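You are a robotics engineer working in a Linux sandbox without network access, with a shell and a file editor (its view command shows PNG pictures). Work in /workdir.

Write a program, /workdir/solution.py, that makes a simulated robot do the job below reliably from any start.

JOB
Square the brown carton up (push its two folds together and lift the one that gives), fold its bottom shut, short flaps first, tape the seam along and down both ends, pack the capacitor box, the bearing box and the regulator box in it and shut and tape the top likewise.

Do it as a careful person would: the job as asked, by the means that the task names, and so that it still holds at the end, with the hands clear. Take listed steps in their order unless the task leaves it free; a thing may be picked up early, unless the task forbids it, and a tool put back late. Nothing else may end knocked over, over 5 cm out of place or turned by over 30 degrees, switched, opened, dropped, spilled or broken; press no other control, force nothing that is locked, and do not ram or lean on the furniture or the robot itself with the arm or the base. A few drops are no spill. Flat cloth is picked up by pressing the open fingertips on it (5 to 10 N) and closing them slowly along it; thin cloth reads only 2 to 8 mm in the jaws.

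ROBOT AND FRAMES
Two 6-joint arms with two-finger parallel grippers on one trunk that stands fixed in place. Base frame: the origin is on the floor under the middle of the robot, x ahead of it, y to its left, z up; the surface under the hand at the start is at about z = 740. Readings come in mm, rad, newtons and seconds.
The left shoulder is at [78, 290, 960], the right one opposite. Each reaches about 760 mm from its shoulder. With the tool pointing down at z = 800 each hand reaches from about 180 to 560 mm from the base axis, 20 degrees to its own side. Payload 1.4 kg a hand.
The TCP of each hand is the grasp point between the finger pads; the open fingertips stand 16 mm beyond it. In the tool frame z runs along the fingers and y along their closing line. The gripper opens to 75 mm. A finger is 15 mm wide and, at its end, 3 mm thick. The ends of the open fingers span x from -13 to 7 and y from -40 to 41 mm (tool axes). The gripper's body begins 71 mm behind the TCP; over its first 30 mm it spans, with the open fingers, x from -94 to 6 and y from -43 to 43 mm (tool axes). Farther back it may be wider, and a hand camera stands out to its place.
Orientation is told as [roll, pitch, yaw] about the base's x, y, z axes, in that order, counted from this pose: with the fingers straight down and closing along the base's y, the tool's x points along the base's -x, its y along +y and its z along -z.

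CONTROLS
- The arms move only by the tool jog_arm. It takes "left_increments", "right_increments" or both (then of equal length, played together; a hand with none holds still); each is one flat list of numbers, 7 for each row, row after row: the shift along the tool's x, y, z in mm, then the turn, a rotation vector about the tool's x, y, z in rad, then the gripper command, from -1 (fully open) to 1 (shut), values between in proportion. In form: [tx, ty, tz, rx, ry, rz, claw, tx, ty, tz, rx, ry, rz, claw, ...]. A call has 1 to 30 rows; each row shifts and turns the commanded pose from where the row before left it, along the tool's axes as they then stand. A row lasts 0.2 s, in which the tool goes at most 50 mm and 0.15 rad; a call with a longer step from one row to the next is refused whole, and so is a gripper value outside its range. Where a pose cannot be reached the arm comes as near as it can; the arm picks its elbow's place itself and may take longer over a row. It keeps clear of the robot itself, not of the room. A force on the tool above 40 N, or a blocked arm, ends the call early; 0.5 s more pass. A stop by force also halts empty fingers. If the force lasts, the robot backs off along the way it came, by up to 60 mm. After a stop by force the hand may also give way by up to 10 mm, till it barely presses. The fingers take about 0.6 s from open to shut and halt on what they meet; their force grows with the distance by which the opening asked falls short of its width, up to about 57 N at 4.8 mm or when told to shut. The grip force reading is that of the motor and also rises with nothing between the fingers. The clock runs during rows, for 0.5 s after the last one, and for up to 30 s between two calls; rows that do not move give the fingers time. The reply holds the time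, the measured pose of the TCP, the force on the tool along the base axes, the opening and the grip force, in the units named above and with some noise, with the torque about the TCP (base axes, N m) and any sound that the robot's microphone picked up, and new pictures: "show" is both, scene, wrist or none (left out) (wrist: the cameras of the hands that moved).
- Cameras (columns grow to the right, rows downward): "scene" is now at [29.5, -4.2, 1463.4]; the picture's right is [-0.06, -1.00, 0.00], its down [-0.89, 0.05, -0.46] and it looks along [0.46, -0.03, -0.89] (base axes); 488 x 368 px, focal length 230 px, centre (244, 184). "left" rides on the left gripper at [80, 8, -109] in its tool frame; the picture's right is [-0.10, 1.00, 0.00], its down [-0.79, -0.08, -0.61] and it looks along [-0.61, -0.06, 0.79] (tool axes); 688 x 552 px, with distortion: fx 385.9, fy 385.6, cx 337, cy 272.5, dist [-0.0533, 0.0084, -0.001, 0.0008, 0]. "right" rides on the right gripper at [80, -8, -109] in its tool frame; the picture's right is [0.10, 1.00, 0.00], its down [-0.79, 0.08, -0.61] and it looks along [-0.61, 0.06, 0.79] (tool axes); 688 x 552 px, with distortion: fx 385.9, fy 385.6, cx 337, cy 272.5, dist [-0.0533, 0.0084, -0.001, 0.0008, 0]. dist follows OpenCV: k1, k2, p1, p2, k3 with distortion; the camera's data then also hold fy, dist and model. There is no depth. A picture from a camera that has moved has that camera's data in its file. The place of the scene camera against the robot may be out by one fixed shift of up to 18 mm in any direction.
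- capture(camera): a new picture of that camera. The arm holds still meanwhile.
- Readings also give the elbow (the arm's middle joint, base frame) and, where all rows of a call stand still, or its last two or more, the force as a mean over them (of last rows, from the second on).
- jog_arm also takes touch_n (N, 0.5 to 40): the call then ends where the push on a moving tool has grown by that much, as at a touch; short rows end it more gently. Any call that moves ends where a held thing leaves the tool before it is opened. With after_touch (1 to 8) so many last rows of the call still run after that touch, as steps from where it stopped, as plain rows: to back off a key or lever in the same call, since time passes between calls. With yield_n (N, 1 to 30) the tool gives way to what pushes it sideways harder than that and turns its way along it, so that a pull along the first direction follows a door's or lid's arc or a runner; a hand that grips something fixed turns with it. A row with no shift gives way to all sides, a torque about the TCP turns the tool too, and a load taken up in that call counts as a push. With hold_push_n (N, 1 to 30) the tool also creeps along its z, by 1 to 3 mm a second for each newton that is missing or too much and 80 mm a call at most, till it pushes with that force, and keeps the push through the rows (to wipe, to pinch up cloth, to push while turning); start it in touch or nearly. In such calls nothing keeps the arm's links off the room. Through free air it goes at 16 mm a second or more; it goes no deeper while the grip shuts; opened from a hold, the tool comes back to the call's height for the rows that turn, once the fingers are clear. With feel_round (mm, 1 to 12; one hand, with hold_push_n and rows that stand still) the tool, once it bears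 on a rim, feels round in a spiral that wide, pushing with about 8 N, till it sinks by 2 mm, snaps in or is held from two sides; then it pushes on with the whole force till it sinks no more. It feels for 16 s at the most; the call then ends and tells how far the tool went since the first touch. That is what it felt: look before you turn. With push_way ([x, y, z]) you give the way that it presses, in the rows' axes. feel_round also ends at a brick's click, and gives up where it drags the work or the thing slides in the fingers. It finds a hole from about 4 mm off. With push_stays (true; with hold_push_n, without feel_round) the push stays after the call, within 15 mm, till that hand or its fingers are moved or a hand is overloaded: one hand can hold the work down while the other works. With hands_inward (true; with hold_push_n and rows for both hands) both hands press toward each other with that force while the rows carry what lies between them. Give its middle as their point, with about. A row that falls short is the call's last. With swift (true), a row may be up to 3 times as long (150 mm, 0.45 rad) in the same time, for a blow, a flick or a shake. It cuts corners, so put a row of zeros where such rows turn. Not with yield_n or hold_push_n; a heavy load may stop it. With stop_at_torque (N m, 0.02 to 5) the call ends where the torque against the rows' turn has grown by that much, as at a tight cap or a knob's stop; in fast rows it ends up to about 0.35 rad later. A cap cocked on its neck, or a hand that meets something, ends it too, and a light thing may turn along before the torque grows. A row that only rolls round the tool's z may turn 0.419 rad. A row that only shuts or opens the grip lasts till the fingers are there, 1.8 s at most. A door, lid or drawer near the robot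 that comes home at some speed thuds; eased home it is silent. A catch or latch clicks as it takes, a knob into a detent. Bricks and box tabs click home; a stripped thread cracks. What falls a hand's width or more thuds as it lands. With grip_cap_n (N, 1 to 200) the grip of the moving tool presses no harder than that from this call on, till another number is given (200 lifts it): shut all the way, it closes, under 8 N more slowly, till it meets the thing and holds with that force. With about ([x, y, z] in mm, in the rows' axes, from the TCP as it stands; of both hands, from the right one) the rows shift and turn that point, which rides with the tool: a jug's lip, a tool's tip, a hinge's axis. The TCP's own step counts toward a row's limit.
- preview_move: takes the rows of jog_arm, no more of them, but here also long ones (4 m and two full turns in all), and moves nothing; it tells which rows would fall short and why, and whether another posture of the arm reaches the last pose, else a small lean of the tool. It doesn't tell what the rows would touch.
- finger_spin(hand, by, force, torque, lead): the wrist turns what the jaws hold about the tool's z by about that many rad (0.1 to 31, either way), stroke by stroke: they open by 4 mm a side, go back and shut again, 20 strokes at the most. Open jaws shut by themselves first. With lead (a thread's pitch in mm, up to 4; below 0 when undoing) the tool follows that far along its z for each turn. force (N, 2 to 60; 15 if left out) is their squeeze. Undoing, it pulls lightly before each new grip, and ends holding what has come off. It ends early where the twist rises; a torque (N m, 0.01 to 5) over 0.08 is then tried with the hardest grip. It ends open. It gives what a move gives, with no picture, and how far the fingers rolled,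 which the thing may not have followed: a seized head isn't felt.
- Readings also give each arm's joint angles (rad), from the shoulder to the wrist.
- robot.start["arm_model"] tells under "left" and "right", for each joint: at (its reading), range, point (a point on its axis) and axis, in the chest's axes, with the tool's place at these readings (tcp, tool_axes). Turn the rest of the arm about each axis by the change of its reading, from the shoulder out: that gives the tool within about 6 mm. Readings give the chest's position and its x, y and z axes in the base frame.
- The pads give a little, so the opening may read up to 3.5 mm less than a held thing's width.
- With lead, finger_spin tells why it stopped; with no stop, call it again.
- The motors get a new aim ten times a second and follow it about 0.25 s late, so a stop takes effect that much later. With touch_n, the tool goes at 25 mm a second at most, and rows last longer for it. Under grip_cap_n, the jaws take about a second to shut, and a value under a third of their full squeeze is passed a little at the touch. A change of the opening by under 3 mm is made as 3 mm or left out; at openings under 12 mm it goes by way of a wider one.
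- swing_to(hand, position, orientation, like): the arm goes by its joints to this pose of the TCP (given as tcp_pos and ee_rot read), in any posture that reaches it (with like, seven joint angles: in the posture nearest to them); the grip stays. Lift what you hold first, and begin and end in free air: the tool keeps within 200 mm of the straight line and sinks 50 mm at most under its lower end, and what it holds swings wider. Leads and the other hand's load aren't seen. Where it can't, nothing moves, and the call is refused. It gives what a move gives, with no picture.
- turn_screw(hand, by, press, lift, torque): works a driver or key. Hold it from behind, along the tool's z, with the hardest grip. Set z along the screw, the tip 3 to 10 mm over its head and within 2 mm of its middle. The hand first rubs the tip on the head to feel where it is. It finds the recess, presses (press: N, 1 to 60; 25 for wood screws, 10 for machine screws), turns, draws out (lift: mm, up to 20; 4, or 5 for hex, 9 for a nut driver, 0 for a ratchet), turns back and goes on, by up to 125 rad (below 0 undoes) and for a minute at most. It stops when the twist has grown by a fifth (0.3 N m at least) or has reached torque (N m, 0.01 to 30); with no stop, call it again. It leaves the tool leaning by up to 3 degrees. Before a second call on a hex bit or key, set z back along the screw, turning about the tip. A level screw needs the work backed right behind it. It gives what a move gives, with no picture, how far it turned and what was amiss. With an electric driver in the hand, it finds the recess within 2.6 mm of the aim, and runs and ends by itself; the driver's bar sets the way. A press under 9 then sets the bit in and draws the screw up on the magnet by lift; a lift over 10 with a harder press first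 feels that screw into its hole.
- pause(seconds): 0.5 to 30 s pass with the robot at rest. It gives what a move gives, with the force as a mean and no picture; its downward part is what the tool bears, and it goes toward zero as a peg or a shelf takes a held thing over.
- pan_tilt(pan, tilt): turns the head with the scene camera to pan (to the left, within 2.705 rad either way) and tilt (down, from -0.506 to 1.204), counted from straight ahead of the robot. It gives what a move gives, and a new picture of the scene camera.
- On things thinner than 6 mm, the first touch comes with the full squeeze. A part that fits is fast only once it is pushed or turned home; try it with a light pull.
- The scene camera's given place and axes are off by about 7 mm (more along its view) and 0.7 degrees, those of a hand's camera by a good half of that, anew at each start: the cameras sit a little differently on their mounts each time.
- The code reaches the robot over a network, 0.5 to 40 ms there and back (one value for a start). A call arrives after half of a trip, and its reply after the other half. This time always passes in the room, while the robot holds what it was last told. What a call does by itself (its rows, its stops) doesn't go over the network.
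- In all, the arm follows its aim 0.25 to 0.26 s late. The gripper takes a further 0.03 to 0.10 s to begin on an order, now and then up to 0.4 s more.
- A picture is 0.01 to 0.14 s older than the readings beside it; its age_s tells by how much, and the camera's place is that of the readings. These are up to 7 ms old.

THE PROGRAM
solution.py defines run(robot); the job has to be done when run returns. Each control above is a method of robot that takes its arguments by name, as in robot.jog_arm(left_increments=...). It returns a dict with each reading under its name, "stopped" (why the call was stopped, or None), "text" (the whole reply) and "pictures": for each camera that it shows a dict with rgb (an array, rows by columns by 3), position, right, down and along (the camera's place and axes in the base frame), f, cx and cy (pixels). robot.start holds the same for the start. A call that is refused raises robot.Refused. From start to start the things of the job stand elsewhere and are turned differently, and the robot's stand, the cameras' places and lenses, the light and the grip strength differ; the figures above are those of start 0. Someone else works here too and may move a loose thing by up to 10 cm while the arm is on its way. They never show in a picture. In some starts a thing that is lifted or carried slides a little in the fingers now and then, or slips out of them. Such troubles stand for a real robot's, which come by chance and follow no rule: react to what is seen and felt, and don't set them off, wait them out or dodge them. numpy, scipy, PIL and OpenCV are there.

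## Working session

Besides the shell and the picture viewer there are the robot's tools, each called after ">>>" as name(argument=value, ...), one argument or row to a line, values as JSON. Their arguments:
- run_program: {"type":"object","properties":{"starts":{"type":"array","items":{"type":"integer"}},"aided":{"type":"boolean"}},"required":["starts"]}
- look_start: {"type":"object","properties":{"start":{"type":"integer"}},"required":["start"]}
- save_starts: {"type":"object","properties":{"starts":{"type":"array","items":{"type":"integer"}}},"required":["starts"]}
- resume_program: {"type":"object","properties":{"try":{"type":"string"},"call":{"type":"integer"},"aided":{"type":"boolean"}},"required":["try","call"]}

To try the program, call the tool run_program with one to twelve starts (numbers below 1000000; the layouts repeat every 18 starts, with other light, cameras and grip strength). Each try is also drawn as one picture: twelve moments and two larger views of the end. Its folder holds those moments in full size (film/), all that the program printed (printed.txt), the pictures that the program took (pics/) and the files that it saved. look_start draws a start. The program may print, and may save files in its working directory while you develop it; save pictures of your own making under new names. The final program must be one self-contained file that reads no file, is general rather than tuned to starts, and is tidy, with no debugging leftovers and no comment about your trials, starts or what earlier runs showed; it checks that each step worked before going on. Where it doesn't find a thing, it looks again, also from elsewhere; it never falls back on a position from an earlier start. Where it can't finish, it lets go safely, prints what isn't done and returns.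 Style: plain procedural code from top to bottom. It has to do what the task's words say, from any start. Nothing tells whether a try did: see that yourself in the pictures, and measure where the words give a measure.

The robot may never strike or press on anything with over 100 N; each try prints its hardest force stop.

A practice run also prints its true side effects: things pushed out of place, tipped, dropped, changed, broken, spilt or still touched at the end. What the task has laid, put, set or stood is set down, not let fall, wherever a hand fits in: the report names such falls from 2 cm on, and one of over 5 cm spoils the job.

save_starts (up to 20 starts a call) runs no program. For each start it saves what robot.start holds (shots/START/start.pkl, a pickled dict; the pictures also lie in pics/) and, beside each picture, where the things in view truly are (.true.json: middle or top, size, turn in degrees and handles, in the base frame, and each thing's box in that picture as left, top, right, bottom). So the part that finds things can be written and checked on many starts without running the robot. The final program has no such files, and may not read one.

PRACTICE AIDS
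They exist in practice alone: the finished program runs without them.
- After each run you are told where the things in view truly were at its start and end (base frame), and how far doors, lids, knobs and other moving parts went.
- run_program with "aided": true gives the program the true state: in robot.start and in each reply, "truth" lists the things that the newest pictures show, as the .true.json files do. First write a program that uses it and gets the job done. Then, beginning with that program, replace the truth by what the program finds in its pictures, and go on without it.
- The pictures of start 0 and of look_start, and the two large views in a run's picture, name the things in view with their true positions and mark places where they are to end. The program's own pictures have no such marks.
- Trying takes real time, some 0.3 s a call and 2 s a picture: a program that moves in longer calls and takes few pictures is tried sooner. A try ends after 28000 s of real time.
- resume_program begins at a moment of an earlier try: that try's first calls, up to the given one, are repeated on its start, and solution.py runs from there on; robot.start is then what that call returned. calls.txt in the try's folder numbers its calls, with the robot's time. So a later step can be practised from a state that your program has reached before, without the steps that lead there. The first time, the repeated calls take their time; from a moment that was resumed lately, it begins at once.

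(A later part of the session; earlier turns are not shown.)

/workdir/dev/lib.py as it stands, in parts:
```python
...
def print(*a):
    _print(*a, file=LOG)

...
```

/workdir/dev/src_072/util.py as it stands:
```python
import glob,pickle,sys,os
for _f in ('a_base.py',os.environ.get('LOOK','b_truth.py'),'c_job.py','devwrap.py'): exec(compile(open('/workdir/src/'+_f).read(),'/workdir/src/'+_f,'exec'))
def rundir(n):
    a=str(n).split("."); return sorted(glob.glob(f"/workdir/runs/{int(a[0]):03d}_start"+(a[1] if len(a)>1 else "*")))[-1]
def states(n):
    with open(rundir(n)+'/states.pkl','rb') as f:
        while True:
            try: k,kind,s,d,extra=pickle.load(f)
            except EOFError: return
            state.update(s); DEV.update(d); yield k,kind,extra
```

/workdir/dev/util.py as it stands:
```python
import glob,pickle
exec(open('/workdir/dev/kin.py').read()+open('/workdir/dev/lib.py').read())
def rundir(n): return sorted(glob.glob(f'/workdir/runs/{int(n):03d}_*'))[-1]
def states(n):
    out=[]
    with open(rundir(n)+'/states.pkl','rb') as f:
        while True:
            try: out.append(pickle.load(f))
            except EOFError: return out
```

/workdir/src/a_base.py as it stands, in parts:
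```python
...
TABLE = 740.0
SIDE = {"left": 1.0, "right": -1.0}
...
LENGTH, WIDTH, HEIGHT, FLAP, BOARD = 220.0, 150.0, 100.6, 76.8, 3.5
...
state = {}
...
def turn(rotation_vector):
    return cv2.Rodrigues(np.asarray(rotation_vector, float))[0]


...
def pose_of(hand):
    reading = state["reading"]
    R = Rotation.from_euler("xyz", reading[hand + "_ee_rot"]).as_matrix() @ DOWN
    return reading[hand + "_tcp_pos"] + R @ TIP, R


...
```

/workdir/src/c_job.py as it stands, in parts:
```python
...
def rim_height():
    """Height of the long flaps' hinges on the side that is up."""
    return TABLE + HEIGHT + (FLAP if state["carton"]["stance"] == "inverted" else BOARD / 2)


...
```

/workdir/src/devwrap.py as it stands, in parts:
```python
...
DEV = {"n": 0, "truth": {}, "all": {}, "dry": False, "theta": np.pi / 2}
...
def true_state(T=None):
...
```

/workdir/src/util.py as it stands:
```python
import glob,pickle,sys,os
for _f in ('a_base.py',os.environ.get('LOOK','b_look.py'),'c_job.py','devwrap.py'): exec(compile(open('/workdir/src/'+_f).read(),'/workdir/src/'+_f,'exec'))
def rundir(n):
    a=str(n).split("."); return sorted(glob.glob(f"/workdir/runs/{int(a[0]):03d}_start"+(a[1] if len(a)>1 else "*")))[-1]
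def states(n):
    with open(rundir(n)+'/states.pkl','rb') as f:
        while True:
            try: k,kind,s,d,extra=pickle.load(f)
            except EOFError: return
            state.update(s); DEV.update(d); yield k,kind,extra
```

>>> run_program(
  starts=[36,37,38,39,40,41],
  aided=true,
)

```text
start 36: the program ran to its end; ended at 231 s after 150 calls; force stops 0; side effects: none; picture: runs/073_start36/film.png
truly, at the start (base frame, mm): brown carton middle [332.0, -89.0, 742.0], turned -85.0 degrees; capacitor box middle [369.0, 84.0, 758.0], turned -72.0 degrees; brown carton inside top [288.0, -93.0, 818.0], turned -85.0 degrees; bearing box middle [536.0, 183.0, 754.0], turned 44.0 degrees; regulator box middle [416.0, 187.0, 762.0], turned 102.0 degrees; brown carton back wall middle [346.0, -238.0, 751.0], turned to 178.0 degrees (shut 90.0, open 0.0); brown carton back top flap middle [434.0, -230.0, 751.0], turned to 0.0 degrees (shut 90.0, open 0.0); brown carton back bottom flap middle [257.0, -246.0, 751.0], turned to 0.0 degrees (shut 90.0, open 0.0); brown carton left wall middle [329.0, -54.0, 748.0], turned to 2.0 degrees (shut 90.0, open 0.0); brown carton front top flap middle [421.0, -81.0, 742.0], turned to 0.0 degrees (shut 90.0, open 0.0); brown carton front bottom flap middle [244.0, -97.0, 742.0], turned to 0.0 degrees (shut 90.0, open 0.0); brown carton left top flap middle [414.0, -46.0, 748.0], turned to 0.0 degrees (shut 90.0, open 0.0); brown carton left bottom flap middle [245.0, -62.0, 748.0], turned to 0.0 degrees (shut 90.0, open 0.0); red tape gun middle [426.0, -434.0, 769.0], turned 14.0 degrees; carton leaflet middle [723.0, -225.0, 873.0], turned -96.0 degrees
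truly, at the end (base frame, mm): brown carton middle [280.0, -35.0, 866.0], turned -90.0 degrees; capacitor box middle [379.0, 320.0, 758.0], turned 3.0 degrees; brown carton inside top [357.0, -35.0, 911.0], turned -90.0 degrees; bearing box middle [279.0, 395.0, 754.0], turned 4.0 degrees; regulator box middle [279.0, 278.0, 762.0], turned -176.0 degrees; brown carton left wall middle [357.0, 73.0, 866.0], turned to 87.4 degrees (shut 90.0, open 0.0); red tape gun middle [425.0, -447.0, 769.0], turned 12.0 degrees; brown carton left bottom flap middle [355.0, 35.0, 910.0], turned to 94.9 degrees (shut 90.0, open 0.0); brown carton left top flap middle [357.0, 73.0, 782.0], turned to 1.2 degrees (shut 90.0, open 0.0); brown carton front bottom flap middle [281.0, -35.0, 955.0], turned to 1.4 degrees (shut 90.0, open 0.0)
truly, parts that move: brown carton back wall turns from 90 (shut) to 0 (open) degrees: 178 at the start, 45 to 178 on the way, 92.6 at the end; brown carton back top flap turns from 90 (shut) to 0 (open) degrees: 0 at the start, 0 to 2.8 on the way, 1.1 at the end; brown carton back bottom flap turns from 90 (shut) to 0 (open) degrees: 0 at the start, -5.6 to 5.9 on the way, -1.4 at the end; brown carton left wall turns from 90 (shut) to 0 (open) degrees: 2 at the start, 2 to 135 on the way, 87.4 at the end; brown carton front top flap turns from 90 (shut) to 0 (open) degrees: 0 at the start, -0.8 to 1.3 on the way, 0.3 at the end; brown carton front bottom flap turns from 90 (shut) to 0 (open) degrees: 0 at the start, -1.7 to 2.8 on the way, 1.4 at the end; brown carton left top flap turns from 90 (shut) to 0 (open) degrees: 0 at the start, 0 to 2.4 on the way, 1.2 at the end; brown carton left bottom flap turns from 90 (shut) to 0 (open) degrees: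 0 at the start, 0 to 172 on the way, 94.9 at the end

start 37: the program ran to its end; ended at 194 s after 127 calls; force stops 0; side effects: none; picture: runs/073_start37/film.png
truly, at the start (base frame, mm): brown carton middle [445.0, -152.0, 742.0], turned -88.0 degrees; capacitor box middle [353.0, 257.0, 758.0], turned 151.0 degrees; brown carton inside top [401.0, -153.0, 818.0], turned -88.0 degrees; bearing box middle [486.0, 185.0, 754.0], turned -122.0 degrees; regulator box middle [378.0, 42.0, 762.0], turned 155.0 degrees; brown carton front bottom flap middle [356.0, -155.0, 742.0], turned to 0.0 degrees (shut 90.0, open 0.0); brown carton left bottom flap middle [359.0, -119.0, 748.0], turned to 0.0 degrees (shut 90.0, open 0.0); brown carton back bottom flap middle [361.0, -304.0, 751.0], turned to 0.0 degrees (shut 90.0, open 0.0); brown carton left wall middle [444.0, -116.0, 748.0], turned to 2.0 degrees (shut 90.0, open 0.0); brown carton back wall middle [450.0, -301.0, 751.0], turned to 178.0 degrees (shut 90.0, open 0.0); brown carton front top flap middle [534.0, -149.0, 742.0], turned to 0.0 degrees (shut 90.0, open 0.0); brown carton left top flap middle [529.0, -114.0, 748.0], turned to 0.0 degrees (shut 90.0, open 0.0); brown carton back top flap middle [539.0, -298.0, 751.0], turned to 0.0 degrees (shut 90.0, open 0.0); red tape gun middle [467.0, -522.0, 769.0], turned 9.0 degrees
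truly, at the end (base frame, mm): brown carton middle [289.0, 0.0, 866.0], turned -87.0 degrees; capacitor box middle [283.0, 282.0, 758.0], turned 178.0 degrees; brown carton inside top [365.0, 4.0, 911.0], turned -87.0 degrees; bearing box middle [277.0, 394.0, 754.0], turned -1.0 degrees; regulator box middle [383.0, 326.0, 762.0], turned 180.0 degrees; brown carton left wall middle [360.0, 112.0, 866.0], turned to 87.5 degrees (shut 90.0, open 0.0); brown carton left bottom flap middle [360.0, 74.0, 912.0], turned to 92.4 degrees (shut 90.0, open 0.0); red tape gun middle [467.0, -522.0, 769.0], turned 9.0 degrees; brown carton left top flap middle [360.0, 111.0, 782.0], turned to 1.3 degrees (shut 90.0, open 0.0); brown carton front bottom flap middle [289.0, 0.0, 955.0], turned to 0.5 degrees (shut 90.0, open 0.0); brown carton back bottom flap middle [442.0, 1.0, 955.0], turned to 0.8 degrees (shut 90.0, open 0.0); brown carton back wall middle [442.0, 1.0, 866.0], turned to 92.5 degrees (shut 90.0, open 0.0)
truly, parts that move: brown carton front bottom flap turns from 90 (shut) to 0 (open) degrees: 0 at the start, -3.8 to 0.5 on the way, 0.5 at the end; brown carton left bottom flap turns from 90 (shut) to 0 (open) degrees: 0 at the start, 0 to 172 on the way, 92.4 at the end; brown carton back bottom flap turns from 90 (shut) to 0 (open) degrees: 0 at the start, -6 to 3 on the way, 0.8 at the end; brown carton left wall turns from 90 (shut) to 0 (open) degrees: 2 at the start, 2 to 135 on the way, 87.5 at the end; brown carton back wall turns from 90 (shut) to 0 (open) degrees: 178 at the start, 45 to 178 on the way, 92.5 at the end; brown carton front top flap turns from 90 (shut) to 0 (open) degrees: 0 at the start, -1 to 1.4 on the way, 0 at the end; brown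 carton left top flap turns from 90 (shut) to 0 (open) degrees: 0 at the start, 0 to 3.4 on the way, 1.3 at the end; brown carton back top flap turns from 90 (shut) to 0 (open) degrees: 0 at the start, -0.8 to 1.5 on the way, 1.3 at the end

start 38: the program ran to its end; ended at 454 s after 278 calls; force stops 0; side effects: pk capacitor broken; pk capacitor is still touched; picture: runs/073_start38/film.png
truly, at the start (base frame, mm): brown carton middle [472.0, -201.0, 742.0], turned -88.0 degrees; capacitor box middle [511.0, -22.0, 758.0], turned 82.0 degrees; brown carton inside top [428.0, -202.0, 818.0], turned -88.0 degrees; bearing box middle [266.0, 55.0, 754.0], turned 83.0 degrees; regulator box middle [365.0, -45.0, 762.0], turned -175.0 degrees; brown carton front bottom flap middle [384.0, -203.0, 742.0], turned to 0.0 degrees (shut 90.0, open 0.0); brown carton left bottom flap middle [386.0, -168.0, 748.0], turned to 0.0 degrees (shut 90.0, open 0.0); brown carton back bottom flap middle [388.0, -353.0, 751.0], turned to 0.0 degrees (shut 90.0, open 0.0); brown carton left wall middle [471.0, -166.0, 748.0], turned to 2.0 degrees (shut 90.0, open 0.0); brown carton back wall middle [476.0, -351.0, 751.0], turned to 178.0 degrees (shut 90.0, open 0.0); brown carton left top flap middle [556.0, -163.0, 748.0], turned to 0.0 degrees (shut 90.0, open 0.0); brown carton front top flap middle [561.0, -198.0, 742.0], turned to 0.0 degrees (shut 90.0, open 0.0); brown carton back top flap middle [565.0, -348.0, 751.0], turned to 0.0 degrees (shut 90.0, open 0.0); red tape gun middle [414.0, -621.0, 769.0], turned 24.0 degrees
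truly, at the end (base frame, mm): brown carton middle [386.0, -109.0, 866.0], turned -88.0 degrees; capacitor box middle [462.0, -91.0, 938.0], turned -86.0 degrees; bearing box middle [277.0, 284.0, 754.0], turned 178.0 degrees; regulator box middle [441.0, 283.0, 762.0], turned 177.0 degrees; brown carton front bottom flap middle [425.0, -108.0, 917.0], turned to 90.3 degrees (shut 90.0, open 0.0); brown carton back bottom flap middle [502.0, -104.0, 918.0], turned to 89.0 degrees (shut 90.0, open 0.0); brown carton front top flap middle [387.0, -109.0, 778.0], turned to 1.1 degrees (shut 90.0, open 0.0); carton leaflet middle [745.0, -143.0, 873.0], turned -100.0 degrees; red tape gun middle [373.0, -548.0, 769.0], turned 34.0 degrees
truly, parts that move: brown carton front bottom flap turns from 90 (shut) to 0 (open) degrees: 0 at the start, -6 to 90.4 on the way, 90.3 at the end; brown carton left bottom flap turns from 90 (shut) to 0 (open) degrees: 0 at the start, 0 to 147.2 on the way, 90.1 at the end; brown carton back bottom flap turns from 90 (shut) to 0 (open) degrees: 0 at the start, -5.1 to 89 on the way, 89 at the end; brown carton left wall turns from 90 (shut) to 0 (open) degrees: 2 at the start, 2 to 135 on the way, 90.4 at the end; brown carton back wall turns from 90 (shut) to 0 (open) degrees: 178 at the start, 45 to 178 on the way, 89.6 at the end; brown carton left top flap turns from 90 (shut) to 0 (open) degrees: 0 at the start, 0 to 3.7 on the way, 1.2 at the end; brown carton front top flap turns from 90 (shut) to 0 (open) degrees: 0 at the start, -7.2 to 3.5 on the way, 1.1 at the end; brown carton back top flap turns from 90 (shut) to 0 (open) degrees: 0 at the start, -1 to 2 on the way, 0.6 at the end

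start 39: the program ran to its end; ended at 99 s after 60 calls; force stops 0; side effects: none; picture: runs/073_start39/film.png
truly, at the start (base frame, mm): brown carton middle [525.0, -205.0, 742.0], turned -103.0 degrees; capacitor box middle [516.0, -5.0, 758.0], turned 11.0 degrees; brown carton inside top [482.0, -195.0, 818.0], turned -103.0 degrees; bearing box middle [303.0, -87.0, 754.0], turned 14.0 degrees; regulator box middle [454.0, 195.0, 762.0], turned -26.0 degrees; brown carton front bottom flap middle [439.0, -185.0, 742.0], turned to 0.0 degrees (shut 90.0, open 0.0); brown carton left bottom flap middle [451.0, -152.0, 748.0], turned to 0.0 degrees (shut 90.0, open 0.0); brown carton back bottom flap middle [405.0, -331.0, 751.0], turned to 0.0 degrees (shut 90.0, open 0.0); brown carton right bottom flap middle [400.0, -366.0, 744.0], turned to -0.0 degrees (shut 90.0, open 0.0); brown carton left wall middle [533.0, -171.0, 748.0], turned to 2.0 degrees (shut 90.0, open 0.0); brown carton back wall middle [491.0, -351.0, 751.0], turned to 178.0 degrees (shut 90.0, open 0.0); brown carton left top flap middle [616.0, -191.0, 748.0], turned to 0.0 degrees (shut 90.0, open 0.0); brown carton front top flap middle [612.0, -226.0, 742.0], turned to 0.0 degrees (shut 90.0, open 0.0); brown carton back top flap middle [578.0, -372.0, 751.0], turned to 0.0 degrees (shut 90.0, open 0.0)
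truly, at the end (base frame, mm): brown carton middle [447.0, -65.0, 742.0], turned -93.0 degrees; capacitor box middle [398.0, 357.0, 758.0], turned 2.0 degrees; brown carton inside top [403.0, -63.0, 818.0], turned -93.0 degrees; bearing box middle [471.0, 278.0, 754.0], turned 2.0 degrees; regulator box middle [316.0, 279.0, 762.0], turned 1.0 degrees; red tape gun middle [472.0, -609.0, 769.0], turned -7.0 degrees; brown carton right bottom flap middle [356.0, -193.0, 815.0], turned to 0.1 degrees (shut 90.0, open 0.0); brown carton left bottom flap middle [367.0, 30.0, 816.0], turned to -0.0 degrees (shut 90.0, open 0.0); brown carton left wall middle [452.0, 26.0, 816.0], turned to 74.0 degrees (shut 90.0, open 0.0)
truly, parts that move: brown carton front bottom flap turns from 90 (shut) to 0 (open) degrees: 0 at the start, 0 to 1.2 on the way, 1.2 at the end; brown carton left bottom flap turns from 90 (shut) to 0 (open) degrees: 0 at the start, 0 to 0 on the way, -0 at the end; brown carton back bottom flap turns from 90 (shut) to 0 (open) degrees: 0 at the start, 0 to 0 on the way, -0 at the end; brown carton right bottom flap turns from 90 (shut) to 0 (open) degrees: -0 at the start, -0 to 0.1 on the way, 0.1 at the end; brown carton left wall turns from 90 (shut) to 0 (open) degrees: 2 at the start, 2 to 135 on the way, 74 at the end; brown carton back wall turns from 90 (shut) to 0 (open) degrees: 178 at the start, 45 to 178 on the way, 106 at the end; brown carton left top flap turns from 90 (shut) to 0 (open) degrees: 0 at the start, 0 to 0 on the way, -0 at the end; brown carton front top flap turns from 90 (shut) to 0 (open) degrees: 0 at the start, 0 to 0.2 on the way, 0.2 at the end

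start 40: the program ran to its end; ended at 160 s after 103 calls; force stops 0; side effects: none; picture: runs/073_start40/film.png
truly, at the start (base frame, mm): brown carton middle [440.0, -175.0, 742.0], turned -90.0 degrees; capacitor box middle [302.0, -25.0, 758.0], turned -4.0 degrees; brown carton inside top [395.0, -175.0, 818.0], turned -90.0 degrees; bearing box middle [430.0, 42.0, 754.0], turned 141.0 degrees; regulator box middle [361.0, 126.0, 762.0], turned -96.0 degrees; brown carton front bottom flap middle [351.0, -175.0, 742.0], turned to 0.0 degrees (shut 90.0, open 0.0); brown carton left bottom flap middle [355.0, -140.0, 748.0], turned to 0.0 degrees (shut 90.0, open 0.0); brown carton back bottom flap middle [351.0, -325.0, 751.0], turned to 0.0 degrees (shut 90.0, open 0.0); brown carton left wall middle [440.0, -140.0, 748.0], turned to 2.0 degrees (shut 90.0, open 0.0); brown carton back wall middle [440.0, -325.0, 751.0], turned to 178.0 degrees (shut 90.0, open 0.0); brown carton left top flap middle [525.0, -140.0, 748.0], turned to 0.0 degrees (shut 90.0, open 0.0); brown carton front top flap middle [529.0, -175.0, 742.0], turned to 0.0 degrees (shut 90.0, open 0.0); brown carton back top flap middle [529.0, -325.0, 751.0], turned to 0.0 degrees (shut 90.0, open 0.0)
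truly, at the end (base frame, mm): brown carton middle [294.0, -8.0, 866.0], turned -87.0 degrees; capacitor box middle [484.0, 283.0, 758.0], turned 4.0 degrees; brown carton inside top [370.0, -3.0, 911.0], turned -87.0 degrees; bearing box middle [396.0, 337.0, 754.0], turned -177.0 degrees; regulator box middle [311.0, 276.0, 762.0], turned 2.0 degrees; brown carton left bottom flap middle [364.0, 101.0, 951.0], turned to 0.0 degrees (shut 90.0, open 0.0); brown carton left wall middle [364.0, 101.0, 866.0], turned to 84.5 degrees (shut 90.0, open 0.0); brown carton left top flap middle [364.0, 101.0, 782.0], turned to 0.2 degrees (shut 90.0, open 0.0); red tape gun middle [454.0, -616.0, 769.0], turned 10.0 degrees; brown carton front bottom flap middle [294.0, -8.0, 955.0], turned to 1.1 degrees (shut 90.0, open 0.0); brown carton back bottom flap middle [448.0, -13.0, 955.0], turned to -1.5 degrees (shut 90.0, open 0.0); brown carton back wall middle [447.0, -13.0, 866.0], turned to 95.5 degrees (shut 90.0, open 0.0); brown carton right bottom flap middle [377.0, -109.0, 949.0], turned to 19.7 degrees (shut 90.0, open 0.0)
truly, parts that move: brown carton front bottom flap turns from 90 (shut) to 0 (open) degrees: 0 at the start, 0 to 4.5 on the way, 1.1 at the end; brown carton left bottom flap turns from 90 (shut) to 0 (open) degrees: 0 at the start, 0 to 0 on the way, 0 at the end; brown carton back bottom flap turns from 90 (shut) to 0 (open) degrees: 0 at the start, -5.5 to 5.5 on the way, -1.5 at the end; brown carton left wall turns from 90 (shut) to 0 (open) degrees: 2 at the start, 2 to 135 on the way, 84.5 at the end; brown carton back wall turns from 90 (shut) to 0 (open) degrees: 178 at the start, 45 to 178 on the way, 95.5 at the end; brown carton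 left top flap turns from 90 (shut) to 0 (open) degrees: 0 at the start, 0 to 0.2 on the way, 0.2 at the end; brown carton front top flap turns from 90 (shut) to 0 (open) degrees: 0 at the start, -0.3 to 1.4 on the way, -0.2 at the end; brown carton back top flap turns from 90 (shut) to 0 (open) degrees: 0 at the start, 0 to 0.8 on the way, 0.8 at the end

start 41: the program ran to its end; ended at 120 s after 77 calls; force stops 0; side effects: none; picture: runs/073_start41/film.png
truly, at the start (base frame, mm): brown carton middle [459.0, -12.0, 742.0], turned -102.0 degrees; capacitor box middle [323.0, 314.0, 758.0], turned -18.0 degrees; brown carton inside top [415.0, -3.0, 818.0], turned -102.0 degrees; bearing box middle [310.0, 151.0, 754.0], turned 96.0 degrees; regulator box middle [514.0, 247.0, 762.0], turned 131.0 degrees; brown carton back bottom flap middle [342.0, -141.0, 751.0], turned to 0.0 degrees (shut 90.0, open 0.0); brown carton front bottom flap middle [372.0, 5.0, 742.0], turned to 0.0 degrees (shut 90.0, open 0.0); brown carton left bottom flap middle [383.0, 39.0, 748.0], turned to 0.0 degrees (shut 90.0, open 0.0); brown carton back wall middle [429.0, -159.0, 751.0], turned to 178.0 degrees (shut 90.0, open 0.0); brown carton left wall middle [466.0, 22.0, 748.0], turned to 2.0 degrees (shut 90.0, open 0.0); brown carton back top flap middle [516.0, -177.0, 751.0], turned to 0.0 degrees (shut 90.0, open 0.0); brown carton front top flap middle [546.0, -30.0, 742.0], turned to 0.0 degrees (shut 90.0, open 0.0); brown carton left top flap middle [549.0, 5.0, 748.0], turned to 0.0 degrees (shut 90.0, open 0.0)
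truly, at the end (base frame, mm): brown carton middle [325.0, -299.0, 866.0], turned -152.0 degrees; capacitor box middle [323.0, 314.0, 758.0], turned -18.0 degrees; brown carton inside top [361.0, -367.0, 911.0], turned -152.0 degrees; bearing box middle [392.0, 399.0, 754.0], turned -178.0 degrees; regulator box middle [284.0, 405.0, 762.0], turned -178.0 degrees; brown carton right bottom flap middle [238.0, -427.0, 951.0], turned to -0.9 degrees (shut 90.0, open 0.0); brown carton back bottom flap middle [350.0, -450.0, 955.0], turned to 0.6 degrees (shut 90.0, open 0.0); brown carton right wall middle [239.0, -427.0, 866.0], turned to 70.9 degrees (shut 90.0, open 0.0); brown carton back wall middle [350.0, -451.0, 866.0], turned to 109.1 degrees (shut 90.0, open 0.0); brown carton front bottom flap middle [325.0, -299.0, 955.0], turned to 0.2 degrees (shut 90.0, open 0.0); brown carton right top flap middle [239.0, -427.0, 782.0], turned to -0.0 degrees (shut 90.0, open 0.0); brown carton back top flap middle [350.0, -450.0, 778.0], turned to 1.2 degrees (shut 90.0, open 0.0); brown carton left bottom flap middle [436.0, -323.0, 951.0], turned to 0.0 degrees (shut 90.0, open 0.0); brown carton left wall middle [436.0, -323.0, 866.0], turned to 70.9 degrees (shut 90.0, open 0.0); brown carton front top flap middle [325.0, -300.0, 778.0], turned to 0.5 degrees (shut 90.0, open 0.0); brown carton left top flap middle [436.0, -323.0, 782.0], turned to 0.0 degrees (shut 90.0, open 0.0)
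truly, parts that move: brown carton back bottom flap turns from 90 (shut) to 0 (open) degrees: 0 at the start, -6 to 2.9 on the way, 0.6 at the end; brown carton front bottom flap turns from 90 (shut) to 0 (open) degrees: 0 at the start, 0 to 0.2 on the way, 0.2 at the end; brown carton left bottom flap turns from 90 (shut) to 0 (open) degrees: 0 at the start, 0 to 0 on the way, 0 at the end; brown carton back wall turns from 90 (shut) to 0 (open) degrees: 178 at the start, 45.1 to 178 on the way, 109.1 at the end; brown carton left wall turns from 90 (shut) to 0 (open) degrees: 2 at the start, 2 to 134.9 on the way, 70.9 at the end; brown carton back top flap turns from 90 (shut) to 0 (open) degrees: 0 at the start, 0 to 1.2 on the way, 1.2 at the end; brown carton front top flap turns from 90 (shut) to 0 (open) degrees: 0 at the start, 0 to 1.4 on the way, 0.5 at the end; brown carton left top flap turns from 90 (shut) to 0 (open) degrees: 0 at the start, 0 to 0 on the way, 0 at the end
```

```bash
cd /workdir/src; ../l 073 | grep -v "== find\|== clear\|== square" | cut -c1-210
```

```text
#### 073_start36
  v carton 10 lying [13. -1.  0. -6.]
  v gun 11 f474 [10. 14.  0. -1.] [0. 0. 1.] [426.0, -434.0, 769.0] 14.0 0
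  v capacitor box 12 f474 [11. -0.  2.] (75, 36, 36)
  17 held regulator box [-4.  0.  1.]
  v bearing box 23 f386 [  4. -10.  -6.] (50, 40, 28)
  26 held bearing box [-2. -2.  0.]
  v capacitor box 32 f386 [ 2. -9. -4.] (75, 36, 36)
  35 held capacitor box [-3.  0.  0.]
  v capacitor box 41 f474 [ 9. -6.  3.] (75, 36, 36)
  v regulator box 41 f474 [12. -5.  1.] (70, 50, 45)
  v bearing box 41 f474 [12. -9. -4.] (50, 40, 28)
  v carton 42 lying [13. -1.  0. -6.]
  v carton 45 lying [12.  0.  0. -5.]
  v carton 58 lying [11. -2. -1.  6.]
  58 == stand the carton bottom up t=94 real=70 | w=74  [406. -77. 816.] yaw -87
  v carton 59 lying [11. -2. -1.  6.]
  v carton 61 lying [11. -2. -1.  6.]
  65 tipped | w=70 bb=6 tb=3 [ 357. -121.  870.] yaw -93 tilt [ -2. -88.   1.]
  v carton 69 inverted [ 6. -3.  2. -8.]
  69 == lock the carton square with a short flap t=116 real=85 | w=70  [ 357. -120.  866.] yaw -94
  v carton 70 inverted [ 6. -3.  2. -8.]
  v carton 72 inverted [  5.  -5.   0. -10.]
  91 == fold the left short flap of the bottom t=148 real=117 | w=86  [364. -28. 866.] yaw -88
  v carton 92 inverted [10.  0.  1.  3.]
  v carton 94 inverted [10. -5.  2. -3.]
  116 == fold the right short flap of the bottom t=184 real=150 | w=87 bl=100 [364. -20. 866.] yaw -92
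  v carton 119 inverted [ 8.  7. -2.  3.]
  150 !! the right short flap did not fold | w=87 bl=95 [357. -39. 866.] yaw -90
require:292 < fold_short_flap:946 < attempt:1351 RuntimeError('the right short flap did not fold')
  150 failed | w=87 bl=95 [357. -39. 866.] yaw -90
#### 073_start37
  v carton 10 lying [-10.  -6.   0.   1.]
  v capacitor box 12 f487 [-9.  2.  1.] (75, 36, 36)
  17 held capacitor box [-2. -4.  0.]
  26 held bearing box [-3. -5.  0.]
  35 held regulator box [-2. -5.  1.]
  v capacitor box 41 f487 [-10.   3.   1.] (75, 36, 36)
  v regulator box 41 f487 [-8.  5.  0.] (70, 50, 45)
  v bearing box 41 f487 [-10.   6.  -1.] (50, 40, 28)
  v carton 42 lying [-10.  -6.   1.   1.]
  v carton 45 lying [-9. -6.  0.  2.]
  v carton 58 lying [  0. -50.   2.  68.]
  58 == stand the carton bottom up t=93 real=72 | w=2  [ 432. -107.  796.] yaw -92 tilt [ 16. -28.  57.]
  v carton 59 lying [ -0. -51.   2.  70.]
  65 tipped | w=70 bb=3 [ 363. -134.  872.] yaw -88 tilt [  2. -88.  -0.]
  v carton 69 inverted [-7. -7.  0. -0.]
  69 == lock the carton square with a short flap t=114 real=86 | w=70  [ 362. -137.  866.] yaw -89
  v carton 70 inverted [-7. -6.  0. -0.]
  v carton 72 inverted [-7. -6.  1. -1.]
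  93 == fold the left short flap of the bottom t=149 real=120 | w=87  [374. -20. 866.] yaw -89
  v carton 94 inverted [-8. -3.  0.  0.]
  v carton 96 inverted [-7. -3.  0.  0.]
  127 !! the left short flap did not fold | w=88 bl=92 [365.   0. 866.] yaw -87
require:292 < fold_short_flap:946 < attempt:1351 RuntimeError('the left short flap did not fold')
  127 failed | w=88 bl=92 [365.   0. 866.] yaw -87
#### 073_start38
  v gun 11 f367 [ 7. 11.  0. -0.] [0. 0. 1.] [414.0, -621.0, 769.0] 24.0 0
  17 held bearing box [ 0. -2.  0.]
  26 held capacitor box [2. 0. 0.]
  35 held regulator box [-1. -1.  1.]
  v bearing box 41 f367 [ 5.  8. -0.] (50, 40, 28)
  58 == stand the carton bottom up t=97 real=73 | w=76  [416. -98. 817.] yaw -90
  v carton 61 lying [ 7.  3. -0.  3.]
  65 tipped | w=71 bb=6 tb=2 [ 361. -131.  868.] yaw -87
  69 == lock the carton square with a short flap t=118 real=88 | w=70  [ 360. -131.  866.] yaw -87
  v carton 72 inverted [ 3. -2.  1. -7.]
  91 == fold the left short flap of the bottom t=151 real=119 | w=85 br=56 [371. -40. 866.] yaw -91
  116 == fold the right short flap of the bottom t=186 real=152 | w=87 bl=85 [373. -22. 866.] yaw -87
  v carton 119 inverted [ 4.  9. -0.  4.]
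  150 == take the tape gun for the bottom t=232 real=202 | w=87 bl=81 [370. -44. 866.] yaw -91
  v gun 151 f367 [ 7. 11.  0. -0.] [0. 0. 1.] [414.0, -621.0, 769.0] 24.0 0
  v gun 153 f386 [11.  9.  0. -3.] [0. 0. 1.] [414.0, -621.0, 769.0] 24.0 0
  v gun 162 f386 [11. 11.  0. -4.] [0. 0. 1.] [390.0, -566.0, 769.0] 28.0 0
  165 gun held [13.  1. -1.]
  167 == fold the far long flap of the bottom t=261 real=224 | w=87 bl=81 br=107 [370. -44. 866.] yaw -91
  175 rolled [ 2.3  0.6 -1.5] | w=88 bb=82 bl=89 br=89 tf=2 [ 413. -193.  866.] yaw -82
  178 == fold the near long flap of the bottom t=286 real=257 | w=87 bb=45 bl=87 br=89 [ 412. -196.  866.] yaw -83
  v carton 179 inverted [ 5.  7. -1. -3.]
  v carton 181 inverted [ 4.  8. -1. -3.]
  186 rolled [-2.   0.3 -1.2] | w=91 bb=41 bf=82 bl=89 br=89 tf=4 [ 400. -263.  866.] yaw -53
  189 == tape the bottom t=310 real=285 | w=90 bb=41 bf=43 bl=86 br=89 tf=2 [ 402. -263.  866.] yaw -53
  v carton 190 inverted [ 8.  2.  0. -3.]
  v carton 192 inverted [10.  3.  0. -2.]
  193 press shift 5.4 [ 2.5  4.5 -6.4] 0.82 | w=90 bb=41 bf=43 bl=86 br=89 tf=2 [ 402. -264.  866.] yaw -53
  198 pressed [-1.1 -0.7 -1.8] | w=90 bb=88 bf=90 bl=90 br=90 [ 403. -263.  866.] yaw -53
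  v carton 200 inverted [ 8.  4.  0. -2.]
  200 sighted 0.55 | w=90 bb=88 bf=90 bl=90 br=90 [ 403. -263.  866.] yaw -53 roller [161.  46.  22.] lean -9 true [176.  42.  27.]
  201 roll [124 -55 -10  -5   0] heard: rip | w=90 bb=88 bf=90 bl=90 br=90 [ 402. -263.  866.] yaw -53 roller [106.  14. -47.] lean -13 true [126.   6. -46.]
  ## 202 ['heard: rip, rip']
  202 roll [124  -5  -5  -5   0] heard: rip, rip | w=90 bb=88 bf=90 bl=90 br=90 [ 400. -261.  866.] yaw -53 roller [98. 16.  5.] lean -9 true [117.   8.   8.]
  203 roll [104.  24.  -2.  -0.   0.]  | w=90 bb=88 bf=90 bl=90 br=90 [ 401. -261.  866.] yaw -53 roller [98.  8. 30.] lean -3 true [113.   3.  36.]
  204 roll [35 12  0 -1 10] heard: rip | w=90 bb=89 bf=90 bl=90 br=90 [ 400. -261.  866.] yaw -53 roller [37. -2.  6.] lean -0 true [52. -3. 14.]
  208 roll [-10  12   5  -1   6] heard: rip | w=90 bb=89 bf=90 bl=90 br=90 tf=2 [ 400. -261.  866.] yaw -53 roller [-19.   3.   6.] lean 3 true [-9.  2. 14.]
  209 roll [-50.  12.  12.  -0.   5.] heard: rip | w=90 bb=89 bf=90 bl=90 br=90 tf=2 [ 400. -261.  866.] yaw -53 roller [-57.   9.   4.] lean 11 true [-50.   9.  14.]
  210 roll [-62  14  32   0   4]  | w=90 bb=89 bf=90 bl=90 br=90 tf=2 [ 400. -261.  866.] yaw -53 roller [-68.  10.   5.] lean 31 true [-70.  11.  14.]
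  211 roll [-68  19  54   0   3]  | w=90 bb=89 bf=90 bl=90 br=90 tf=2 [ 400. -261.  866.] yaw -53 roller [-79.  23.  11.] lean 51 true [-84.  23.  19.]
  213 roll [-76.  10.  54.   0.   4.]  | w=90 bb=89 bf=90 bl=90 br=90 tf=2 [ 400. -261.  866.] yaw -53 roller [-85.  16.   9.] lean 52 true [-92.  14.  15.]
  214 roll [-83.  10.  54.   0.   4.]  | w=90 bb=89 bf=90 bl=90 br=90 tf=2 [ 400. -261.  866.] yaw -53 roller [-88.  10.   9.] lean 52 true [-93.   7.  15.]
  215 roll [-90.  10.  54.   0.   4.]  | w=90 bb=89 bf=90 bl=90 br=90 tf=2 [ 400. -261.  866.] yaw -53 roller [-91.   7.   9.] lean 53 true [-97.   5.  15.]
  216 roll [-97.  10.  54.   0.   4.]  | w=90 bb=89 bf=90 bl=90 br=90 tf=2 [ 400. -261.  866.] yaw -53 roller [-96.   7.  10.] lean 54 true [-103.    3.   14.]
  217 roll [-104.   10.   54.    0.    4.]  | w=90 bb=89 bf=90 bl=90 br=90 tf=2 [ 400. -261.  866.] yaw -53 roller [-104.    9.   10.] lean 53 true [-111.    5.   14.]
  ## 218 ['heard: snap']
  218 roll [-111.   10.   54.    0.    4.] heard: snap | w=90 bb=89 bf=90 bl=90 br=90 tf=2 [ 400. -261.  866.] yaw -53 roller [-121.   11.   -4.] lean 51 true [-127.    8.   -1.]
  219 roll [-125.   -6.   60.    0.    0.]  | w=90 bb=89 bf=90 bl=90 br=90 tf=2 [ 400. -261.  866.] yaw -53 roller [-126.    9.   -1.] lean 59 true [-133.    5.   -0.]
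  ## 220 ['heard: rip, snap']
  220 roll [-120.   -6.   60.    6.    0.] heard: rip, snap | w=90 bb=89 bf=90 bl=90 br=90 [ 401. -261.  866.] yaw -53 roller [-82. -22.  27.] lean 68 true [-88. -24.  22.]
  221 roll [-120.  -24.   60.    6.    0.]  | w=90 bb=89 bf=90 bl=90 br=90 [ 401. -261.  866.] yaw -53 roller [-77. -10.  12.] lean 69 true [-84. -13.  13.]
  222 roll [-120.  -50.   60.    6.    0.]  | w=90 bb=89 bf=90 bl=90 br=90 [ 401. -261.  866.] yaw -53 roller [-65. -21.   8.] lean 74 true [-71. -25.  12.]
  223 roll [-120.  -55.   44.    5.    0.]  | w=90 bb=89 bf=90 bl=90 br=90 [ 401. -261.  866.] yaw -53 roller [-40. -25.   5.] lean 61 true [-45. -28.  13.]
  224 roll [-120.  -58.   36.    5.    0.]  | w=90 bb=89 bf=90 bl=90 br=90 [ 401. -261.  866.] yaw -53 roller [-32. -19.   4.] lean 53 true [-38. -23.  12.]
  225 roll [-120.  -61.   28.    5.    0.] heard: rip | w=90 bb=89 bf=90 bl=90 br=90 [ 402. -261.  866.] yaw -53 roller [-29.  -1.   3.] lean 43 true [-32.  -6.  13.]
  226 roll [-120.  -63.   20.    5.    0.]  | w=90 bb=89 bf=90 bl=90 br=90 tf=-4 [ 407. -257.  866.] yaw -53 roller [-27.  13.   2.] lean 35 true [-25.  10.  15.]
  227 roll [-120.  -66.   12.    5.    0.]  | w=90 bb=89 bf=90 bl=90 br=90 tf=-4 [ 409. -255.  866.] yaw -53 roller [-22.  22.   2.] lean 27 true [-19.  12.  15.]
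  ## 228 ['heard: rip, rip']
  228 roll [-155.   50.   25.    0.    0.] heard: rip, rip | w=90 bb=89 bf=90 bl=90 br=90 [ 405. -258.  866.] yaw -53 roller [-156.    5.   57.] lean 24 true [-164.   -6.   62.]
  ## 229 ['heard: snap']
  233 == lay the tape gun down after the bottom t=377 real=366 | w=90 bb=89 bf=90 bl=90 br=90 [ 403. -260.  866.] yaw -53
  v gun 240 f367 [ 6. 12.  0. -1.] [0. 0. 1.] [373.0, -548.0, 769.0] 34.0 0
  240 == slide the carton back after the bottom t=392 real=380 | w=90 bb=89 bf=90 bl=90 br=90 [ 403. -260.  866.] yaw -53
  v carton 247 inverted [ 6.  6. -0.  0.]
  247 == lay the carton on its side t=406 real=392 | w=90 bl=90 [432. -75. 866.] yaw -90
  v carton 248 inverted [6. 6. 0. 0.]
  v carton 250 inverted [6. 6. 0. 0.]
  251 squeezed | w=90 bb=89 bf=90 bl=90 br=90 [433. -72. 867.] yaw -91
  252 half | w=90 bb=89 bf=90 bl=90 br=90 [436. -72. 891.] yaw -91 tilt [  3. -70. -20.]
  253 turned | w=90 bb=89 bf=90 bl=90 br=90 [421. -73. 866.] yaw -89
  255 == stand the carton upright t=426 real=409 | w=90 bl=90 br=90 [421. -74. 866.] yaw -89
  256 == pack the capacitor box t=426 real=410 | w=90 bl=90 br=90 [421. -74. 866.] yaw -89
  v capacitor box 260 f386 [ 4. -8.  0.] (75, 36, 36)
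  263 held capacitor box [-1. -6.  0.]
  v carton 266 upright [ 6.  6.  1. -0.]
  268 down [ 46.9 -31.1 144.8] | w=90 bb=89 bf=90 bl=90 tf=-7 [ 482. -106.  864.] yaw -88 cap [-11. -77.  -7.] 3/27
  ## 271 ['heard: crack']
  275 spread | w=90 bb=89 bf=90 bl=90 tf=-7 [ 486. -110.  864.] yaw -88 cap [ -9. -72.  13.] 5/2
  ## 277 ['stopped in row 6 (left hand): the held thing left the tool; the commanded pose is now the measured one']
_answer:54 < call:68 < ask:184 < ask:1387 < move:229 < pack_box:1293 < attempt:1351 Refused('row 1 steps farther than a row can; nothing moved')
  277 failed | w=90 bb=89 bf=90 bl=90 [ 463. -106.  867.] yaw -88 cap [-15. -72.  -1.] 2/7
#### 073_start39
  17 held regulator box [-2. -2.  1.]
  27 held capacitor box [-1.  2.  3.]
  37 held bearing box [-2.  0.  0.]
  v carton 60 lying [-23. -23.  86. -64.]
  60 !! the carton did not open | w=74  [446. -86. 815.] yaw -93
require:292 < square_up:823 < attempt:1351 RuntimeError('the carton did not open')
  60 failed | w=74  [446. -86. 815.] yaw -93
#### 073_start40
  v regulator box 14 f386 [  8. -11.  -4.] (70, 50, 45)
  17 held regulator box [ 4. -1.  1.]
  v bearing box 23 f386 [ 9. -9. -3.] (50, 40, 28)
  26 held bearing box [3. 4. 0.]
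  v capacitor box 32 f386 [ 7. -9. -4.] (75, 36, 36)
  35 held capacitor box [0. 1. 0.]
  58 == stand the carton bottom up t=96 real=73 | w=74  [439. -91. 816.] yaw -90
  65 tipped | w=73 bb=6 [ 365. -122.  868.] yaw -88
  v carton 69 inverted [-2. -9.  1. -2.]
  69 == lock the carton square with a short flap t=118 real=87 | w=73  [ 364. -123.  866.] yaw -88
  v carton 70 inverted [-2. -9.  1. -1.]
  v carton 72 inverted [-2. -8.  1. -1.]
  103 !! the right short flap did not fold | w=84 br=20 [370. -10. 866.] yaw -87
require:292 < fold_short_flap:946 < attempt:1351 RuntimeError('the right short flap did not fold')
  103 failed | w=84 br=20 [370. -10. 866.] yaw -87
#### 073_start41
  v carton 10 lying [-7. -6.  0.  1.]
  17 held regulator box [0. 0. 1.]
  26 held bearing box [-1.  0.  0.]
  ## 27 ['stopped in row 2 (left hand): the held thing left the tool; the commanded pose is now the measured one']
  28 !! what was held slipped out of the fingers | w=2  [444. -86. 746.] yaw -102
  42 held bearing box [0. 0. 0.]
  v carton 49 lying [-7. -6.  0.  1.]
  v carton 52 lying [-6. -7. -0.  2.]
  65 == stand the carton bottom up t=98 real=71 | w=71  [437. -55. 815.] yaw -94
  72 tipped | w=71 bb=3 [ 359. -133.  871.] yaw -91 tilt [  3. -87.  -1.]
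  v carton 76 inverted [ -9. -13.  -0.   0.]
  76 == lock the carton square with a short flap t=120 real=87 | w=71  [ 337. -375.  866.] yaw -152
  v carton 77 inverted [ -9. -13.  -0.   0.]
  77 !! the left hand cannot reach [ 382. -277. 1035.] | w=71  [ 337. -375.  866.] yaw -152
route:249 < fold_short_flap:907 < attempt:1351 RuntimeError('the left hand cannot reach [ 382. -277. 1035.]')
  77 failed | w=71  [ 337. -375.  866.] yaw -152
```

```bash
cd /workdir/src; cat > fl <<'E'
#!/usr/bin/env python3
exec(open('/workdir/src/util.py').read())
a,b=map(int,sys.argv[2].split('-')); h=sys.argv[3]; o='left' if h=='right' else 'right'
for k,kind,extra in states(sys.argv[1]):
    if a<=k<=b and kind=='jog_arm':
        t=true_state(); B=turn(-t['yaw']*Z); p=B@(pose_of(h)[0]-t['at'])-(0,0,rim_height()-TABLE-BOARD); p[0]=LENGTH/2+SIDE[h]*p[0]
        q=B@(pose_of(o)[0]-t['at'])
        fl=" ".join("".join(w[0] for w in n.split()[1::-1]) + f"={x['now']:.0f}" for n,x in DEV['truth'].items() if 'flap' in n and abs(x['now'])>2)
        print(k,'in/across/up',p.round(),'r %.0f a %.0f'%(np.hypot(p[0],p[2]),np.degrees(np.arctan2(p[0],p[2]))),'F',np.round(state['reading'][h+'_ft_force']),'hold',q[:2].round(),'w %.0f yaw %.0f'%tuple(np.degrees([t['skew'],t['yaw']])),fl)
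E
chmod +x fl; ./fl 73.40 76-90 right; echo; ./fl 73.36 124-140 right; echo; ./fl 73.37 108-118 left; echo; ./fl 73.38 104-111 left
```

```text
76 in/across/up [-66. -28.  73.] r 99 a -42 F [ 2. -3.  2.] hold [-76. -63.] w 65 yaw -90 bf=3
77 in/across/up [  7. -37.  60.] r 60 a 6 F [ 0. -3.  0.] hold [-70. -66.] w 70 yaw -89 br=6 bf=3
78 in/across/up [ 11. -43.  60.] r 61 a 10 F [-0. -3.  0.] hold [-54. -71.] w 81 yaw -88 br=10 bf=4
79 in/across/up [ 12. -45.  57.] r 58 a 11 F [-2. -6. -0.] hold [-51. -72.] w 83 yaw -88 br=11 bf=4
80 in/across/up [ 12. -45.  56.] r 57 a 12 F [-3. -9. -1.] hold [-50. -72.] w 83 yaw -88 br=11 bf=4
81 in/across/up [ 12. -45.  54.] r 56 a 12 F [ -1. -11.   0.] hold [-50. -71.] w 83 yaw -87 br=11 bf=4
82 in/across/up [ 12. -45.  54.] r 55 a 13 F [ -1. -14.   1.] hold [-50. -71.] w 82 yaw -87 br=11 bf=4
83 in/across/up [ 12. -45.  53.] r 54 a 12 F [ -1. -15.   1.] hold [-49. -71.] w 82 yaw -87 br=11 bf=4
84 in/across/up [ 13. -45.  53.] r 55 a 13 F [ -2. -18.   1.] hold [-50. -71.] w 82 yaw -86 br=11 bf=4
85 in/across/up [ 12. -45.  53.] r 55 a 13 F [ -1. -19.   2.] hold [-49. -71.] w 82 yaw -86 br=11 bf=4
86 in/across/up [ 12. -45.  53.] r 55 a 13 F [ -2. -18.   2.] hold [-49. -71.] w 82 yaw -86 br=11 bf=4
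87 in/across/up [ 12. -45.  53.] r 55 a 13 F [ -2. -19.   2.] hold [-49. -71.] w 82 yaw -86 br=11 bf=4
88 in/across/up [ 12. -45.  53.] r 55 a 13 F [ -2. -18.   2.] hold [-49. -71.] w 82 yaw -86 br=11 bf=4
89 in/across/up [ 12. -45.  53.] r 55 a 13 F [ -2. -18.   2.] hold [-49. -71.] w 82 yaw -86 br=11 bf=4
90 in/across/up [ 12. -45.  53.] r 55 a 13 F [ -2. -19.   2.] hold [-49. -71.] w 82 yaw -86 br=11 bf=4

124 in/across/up [-13. -38.  63.] r 64 a -12 F [ 2. -2.  2.] hold [-50. -71.] w 87 yaw -88 bf=3 br=62 bl=95
125 in/across/up [ 11. -39.  65.] r 66 a 10 F [ 2. -1. -0.] hold [-50. -71.] w 87 yaw -88 bf=3 br=62 bl=95
126 in/across/up [ 27. -38.  62.] r 68 a 23 F [-2. -0.  0.] hold [-50. -71.] w 87 yaw -88 bf=2 br=62 bl=95
127 in/across/up [ 38. -33.  52.] r 64 a 36 F [ 0. -1.  1.] hold [-50. -71.] w 87 yaw -88 bf=3 br=62 bl=95
128 in/across/up [ 46. -30.  39.] r 60 a 50 F [-1. -1.  0.] hold [-50. -71.] w 87 yaw -88 br=62 bf=3 bl=95
129 in/across/up [ 55. -29.  25.] r 61 a 66 F [-2. -2. -1.] hold [-50. -71.] w 87 yaw -88 br=64 bf=3 bl=95
130 in/across/up [ 61. -24.  11.] r 62 a 80 F [-1. -1.  2.] hold [-50. -71.] w 87 yaw -88 br=78 bf=3 bl=95
131 in/across/up [ 62. -24.  -3.] r 62 a 93 F [-0.  0.  2.] hold [-50. -71.] w 87 yaw -88 br=90 bf=2 bl=95
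132 in/across/up [ 58. -17. -20.] r 62 a 109 F [-1. -2.  2.] hold [-50. -71.] w 87 yaw -88 br=107 bf=2 bl=95
133 in/across/up [ 52. -10. -36.] r 63 a 124 F [-3. -1.  1.] hold [-51. -71.] w 87 yaw -88 br=122 bf=2 bl=95
134 in/across/up [ 41. -11. -47.] r 63 a 139 F [-3. -1.  1.] hold [-51. -70.] w 87 yaw -88 br=138 bf=2 bl=95
135 in/across/up [ 26. -12. -58.] r 63 a 156 F [-2.  1.  1.] hold [-52. -70.] w 87 yaw -88 br=154 bf=2 bl=95
136 in/across/up [  9. -11. -62.] r 62 a 172 F [-2.  1. -0.] hold [-52. -70.] w 87 yaw -88 br=170 bf=2 bl=95
137 in/across/up [  6. -11. -62.] r 62 a 174 F [1. 7. 2.] hold [-52. -70.] w 87 yaw -88 br=172 bf=2 bl=95
138 in/across/up [ 34. -33.  79.] r 86 a 23 F [ 1.  1. -0.] hold [-53. -71.] w 87 yaw -90 bl=95 br=95
139 in/across/up [ 27. -33.  46.] r 53 a 30 F [-0.  0.  1.] hold [-55. -69.] w 87 yaw -90 br=95 bl=95
140 in/across/up [ 43. -29.  48.] r 64 a 42 F [-2. -0.  0.] hold [-54. -69.] w 87 yaw -90 br=95 bl=95

108 in/across/up [ 58. -39.  15.] r 60 a 76 F [-2.  3.  2.] hold [ 46. -82.] w 88 yaw -89 bl=81 br=76
109 in/across/up [ 60. -36.  -4.] r 60 a 94 F [-2.  1.  2.] hold [ 46. -82.] w 88 yaw -89 bl=100 br=76
110 in/across/up [ 58. -23. -22.] r 62 a 111 F [-1.  1.  3.] hold [ 47. -82.] w 88 yaw -89 bl=115 br=76
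111 in/across/up [ 48. -17. -40.] r 62 a 130 F [-4.  2.  2.] hold [ 48. -82.] w 88 yaw -89 bl=133 br=76
112 in/across/up [ 31. -17. -53.] r 62 a 149 F [-2.  1.  2.] hold [ 50. -81.] w 88 yaw -89 bl=151 br=76
113 in/across/up [ 17. -14. -60.] r 63 a 165 F [-1.  0.  1.] hold [ 55. -81.] w 92 yaw -89 bl=166 br=76
114 in/across/up [ 11. -13. -66.] r 67 a 171 F [ 2. -7. -1.] hold [ 55. -81.] w 92 yaw -89 bl=172 br=76
115 in/across/up [ 35. -32.  84.] r 91 a 23 F [ 0. -1. -1.] hold [ 49. -82.] w 88 yaw -87 bl=93 br=76
116 in/across/up [ 28. -36.  44.] r 52 a 32 F [ 0.  0. -1.] hold [ 52. -81.] w 88 yaw -87 bl=93 br=76
117 in/across/up [ 48. -30.  47.] r 67 a 45 F [-1. -0.  0.] hold [ 52. -80.] w 88 yaw -87 bl=93 br=76
118 in/across/up [ 58. -26.  35.] r 68 a 59 F [-1.  1.  0.] hold [ 52. -80.] w 88 yaw -87 bl=93 br=76

104 in/across/up [ 36. -42.  39.] r 53 a 43 F [-5.  5.  0.] hold [ 36. -82.] w 86 yaw -88 bl=50 bf=-4
105 in/across/up [ 45. -43.  26.] r 51 a 60 F [-3.  3.  4.] hold [ 36. -81.] w 86 yaw -88 bl=66 bf=-6
106 in/across/up [ 49. -41.  13.] r 51 a 76 F [-6.  3.  3.] hold [ 37. -81.] w 87 yaw -89 bl=82 bf=-6
107 in/across/up [ 51. -36.  -5.] r 52 a 96 F [-1.  2.  3.] hold [ 38. -81.] w 88 yaw -89 bl=102 bf=-6
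108 in/across/up [ 53. -17. -22.] r 58 a 113 F [-2. -0.  4.] hold [ 39. -81.] w 88 yaw -88 bl=116 bf=-6
109 in/across/up [ 49. -12. -40.] r 63 a 129 F [-2.  1.  1.] hold [ 46. -80.] w 93 yaw -88 bl=132 bf=-5
110 in/across/up [ 40.  -6. -49.] r 63 a 141 F [-3. -1.  2.] hold [ 48. -80.] w 94 yaw -87 bl=142 bf=-5
111 in/across/up [ 35.  -5. -53.] r 64 a 147 F [-2. -1.  2.] hold [ 49. -80.] w 94 yaw -87 bl=147 bf=-5
```

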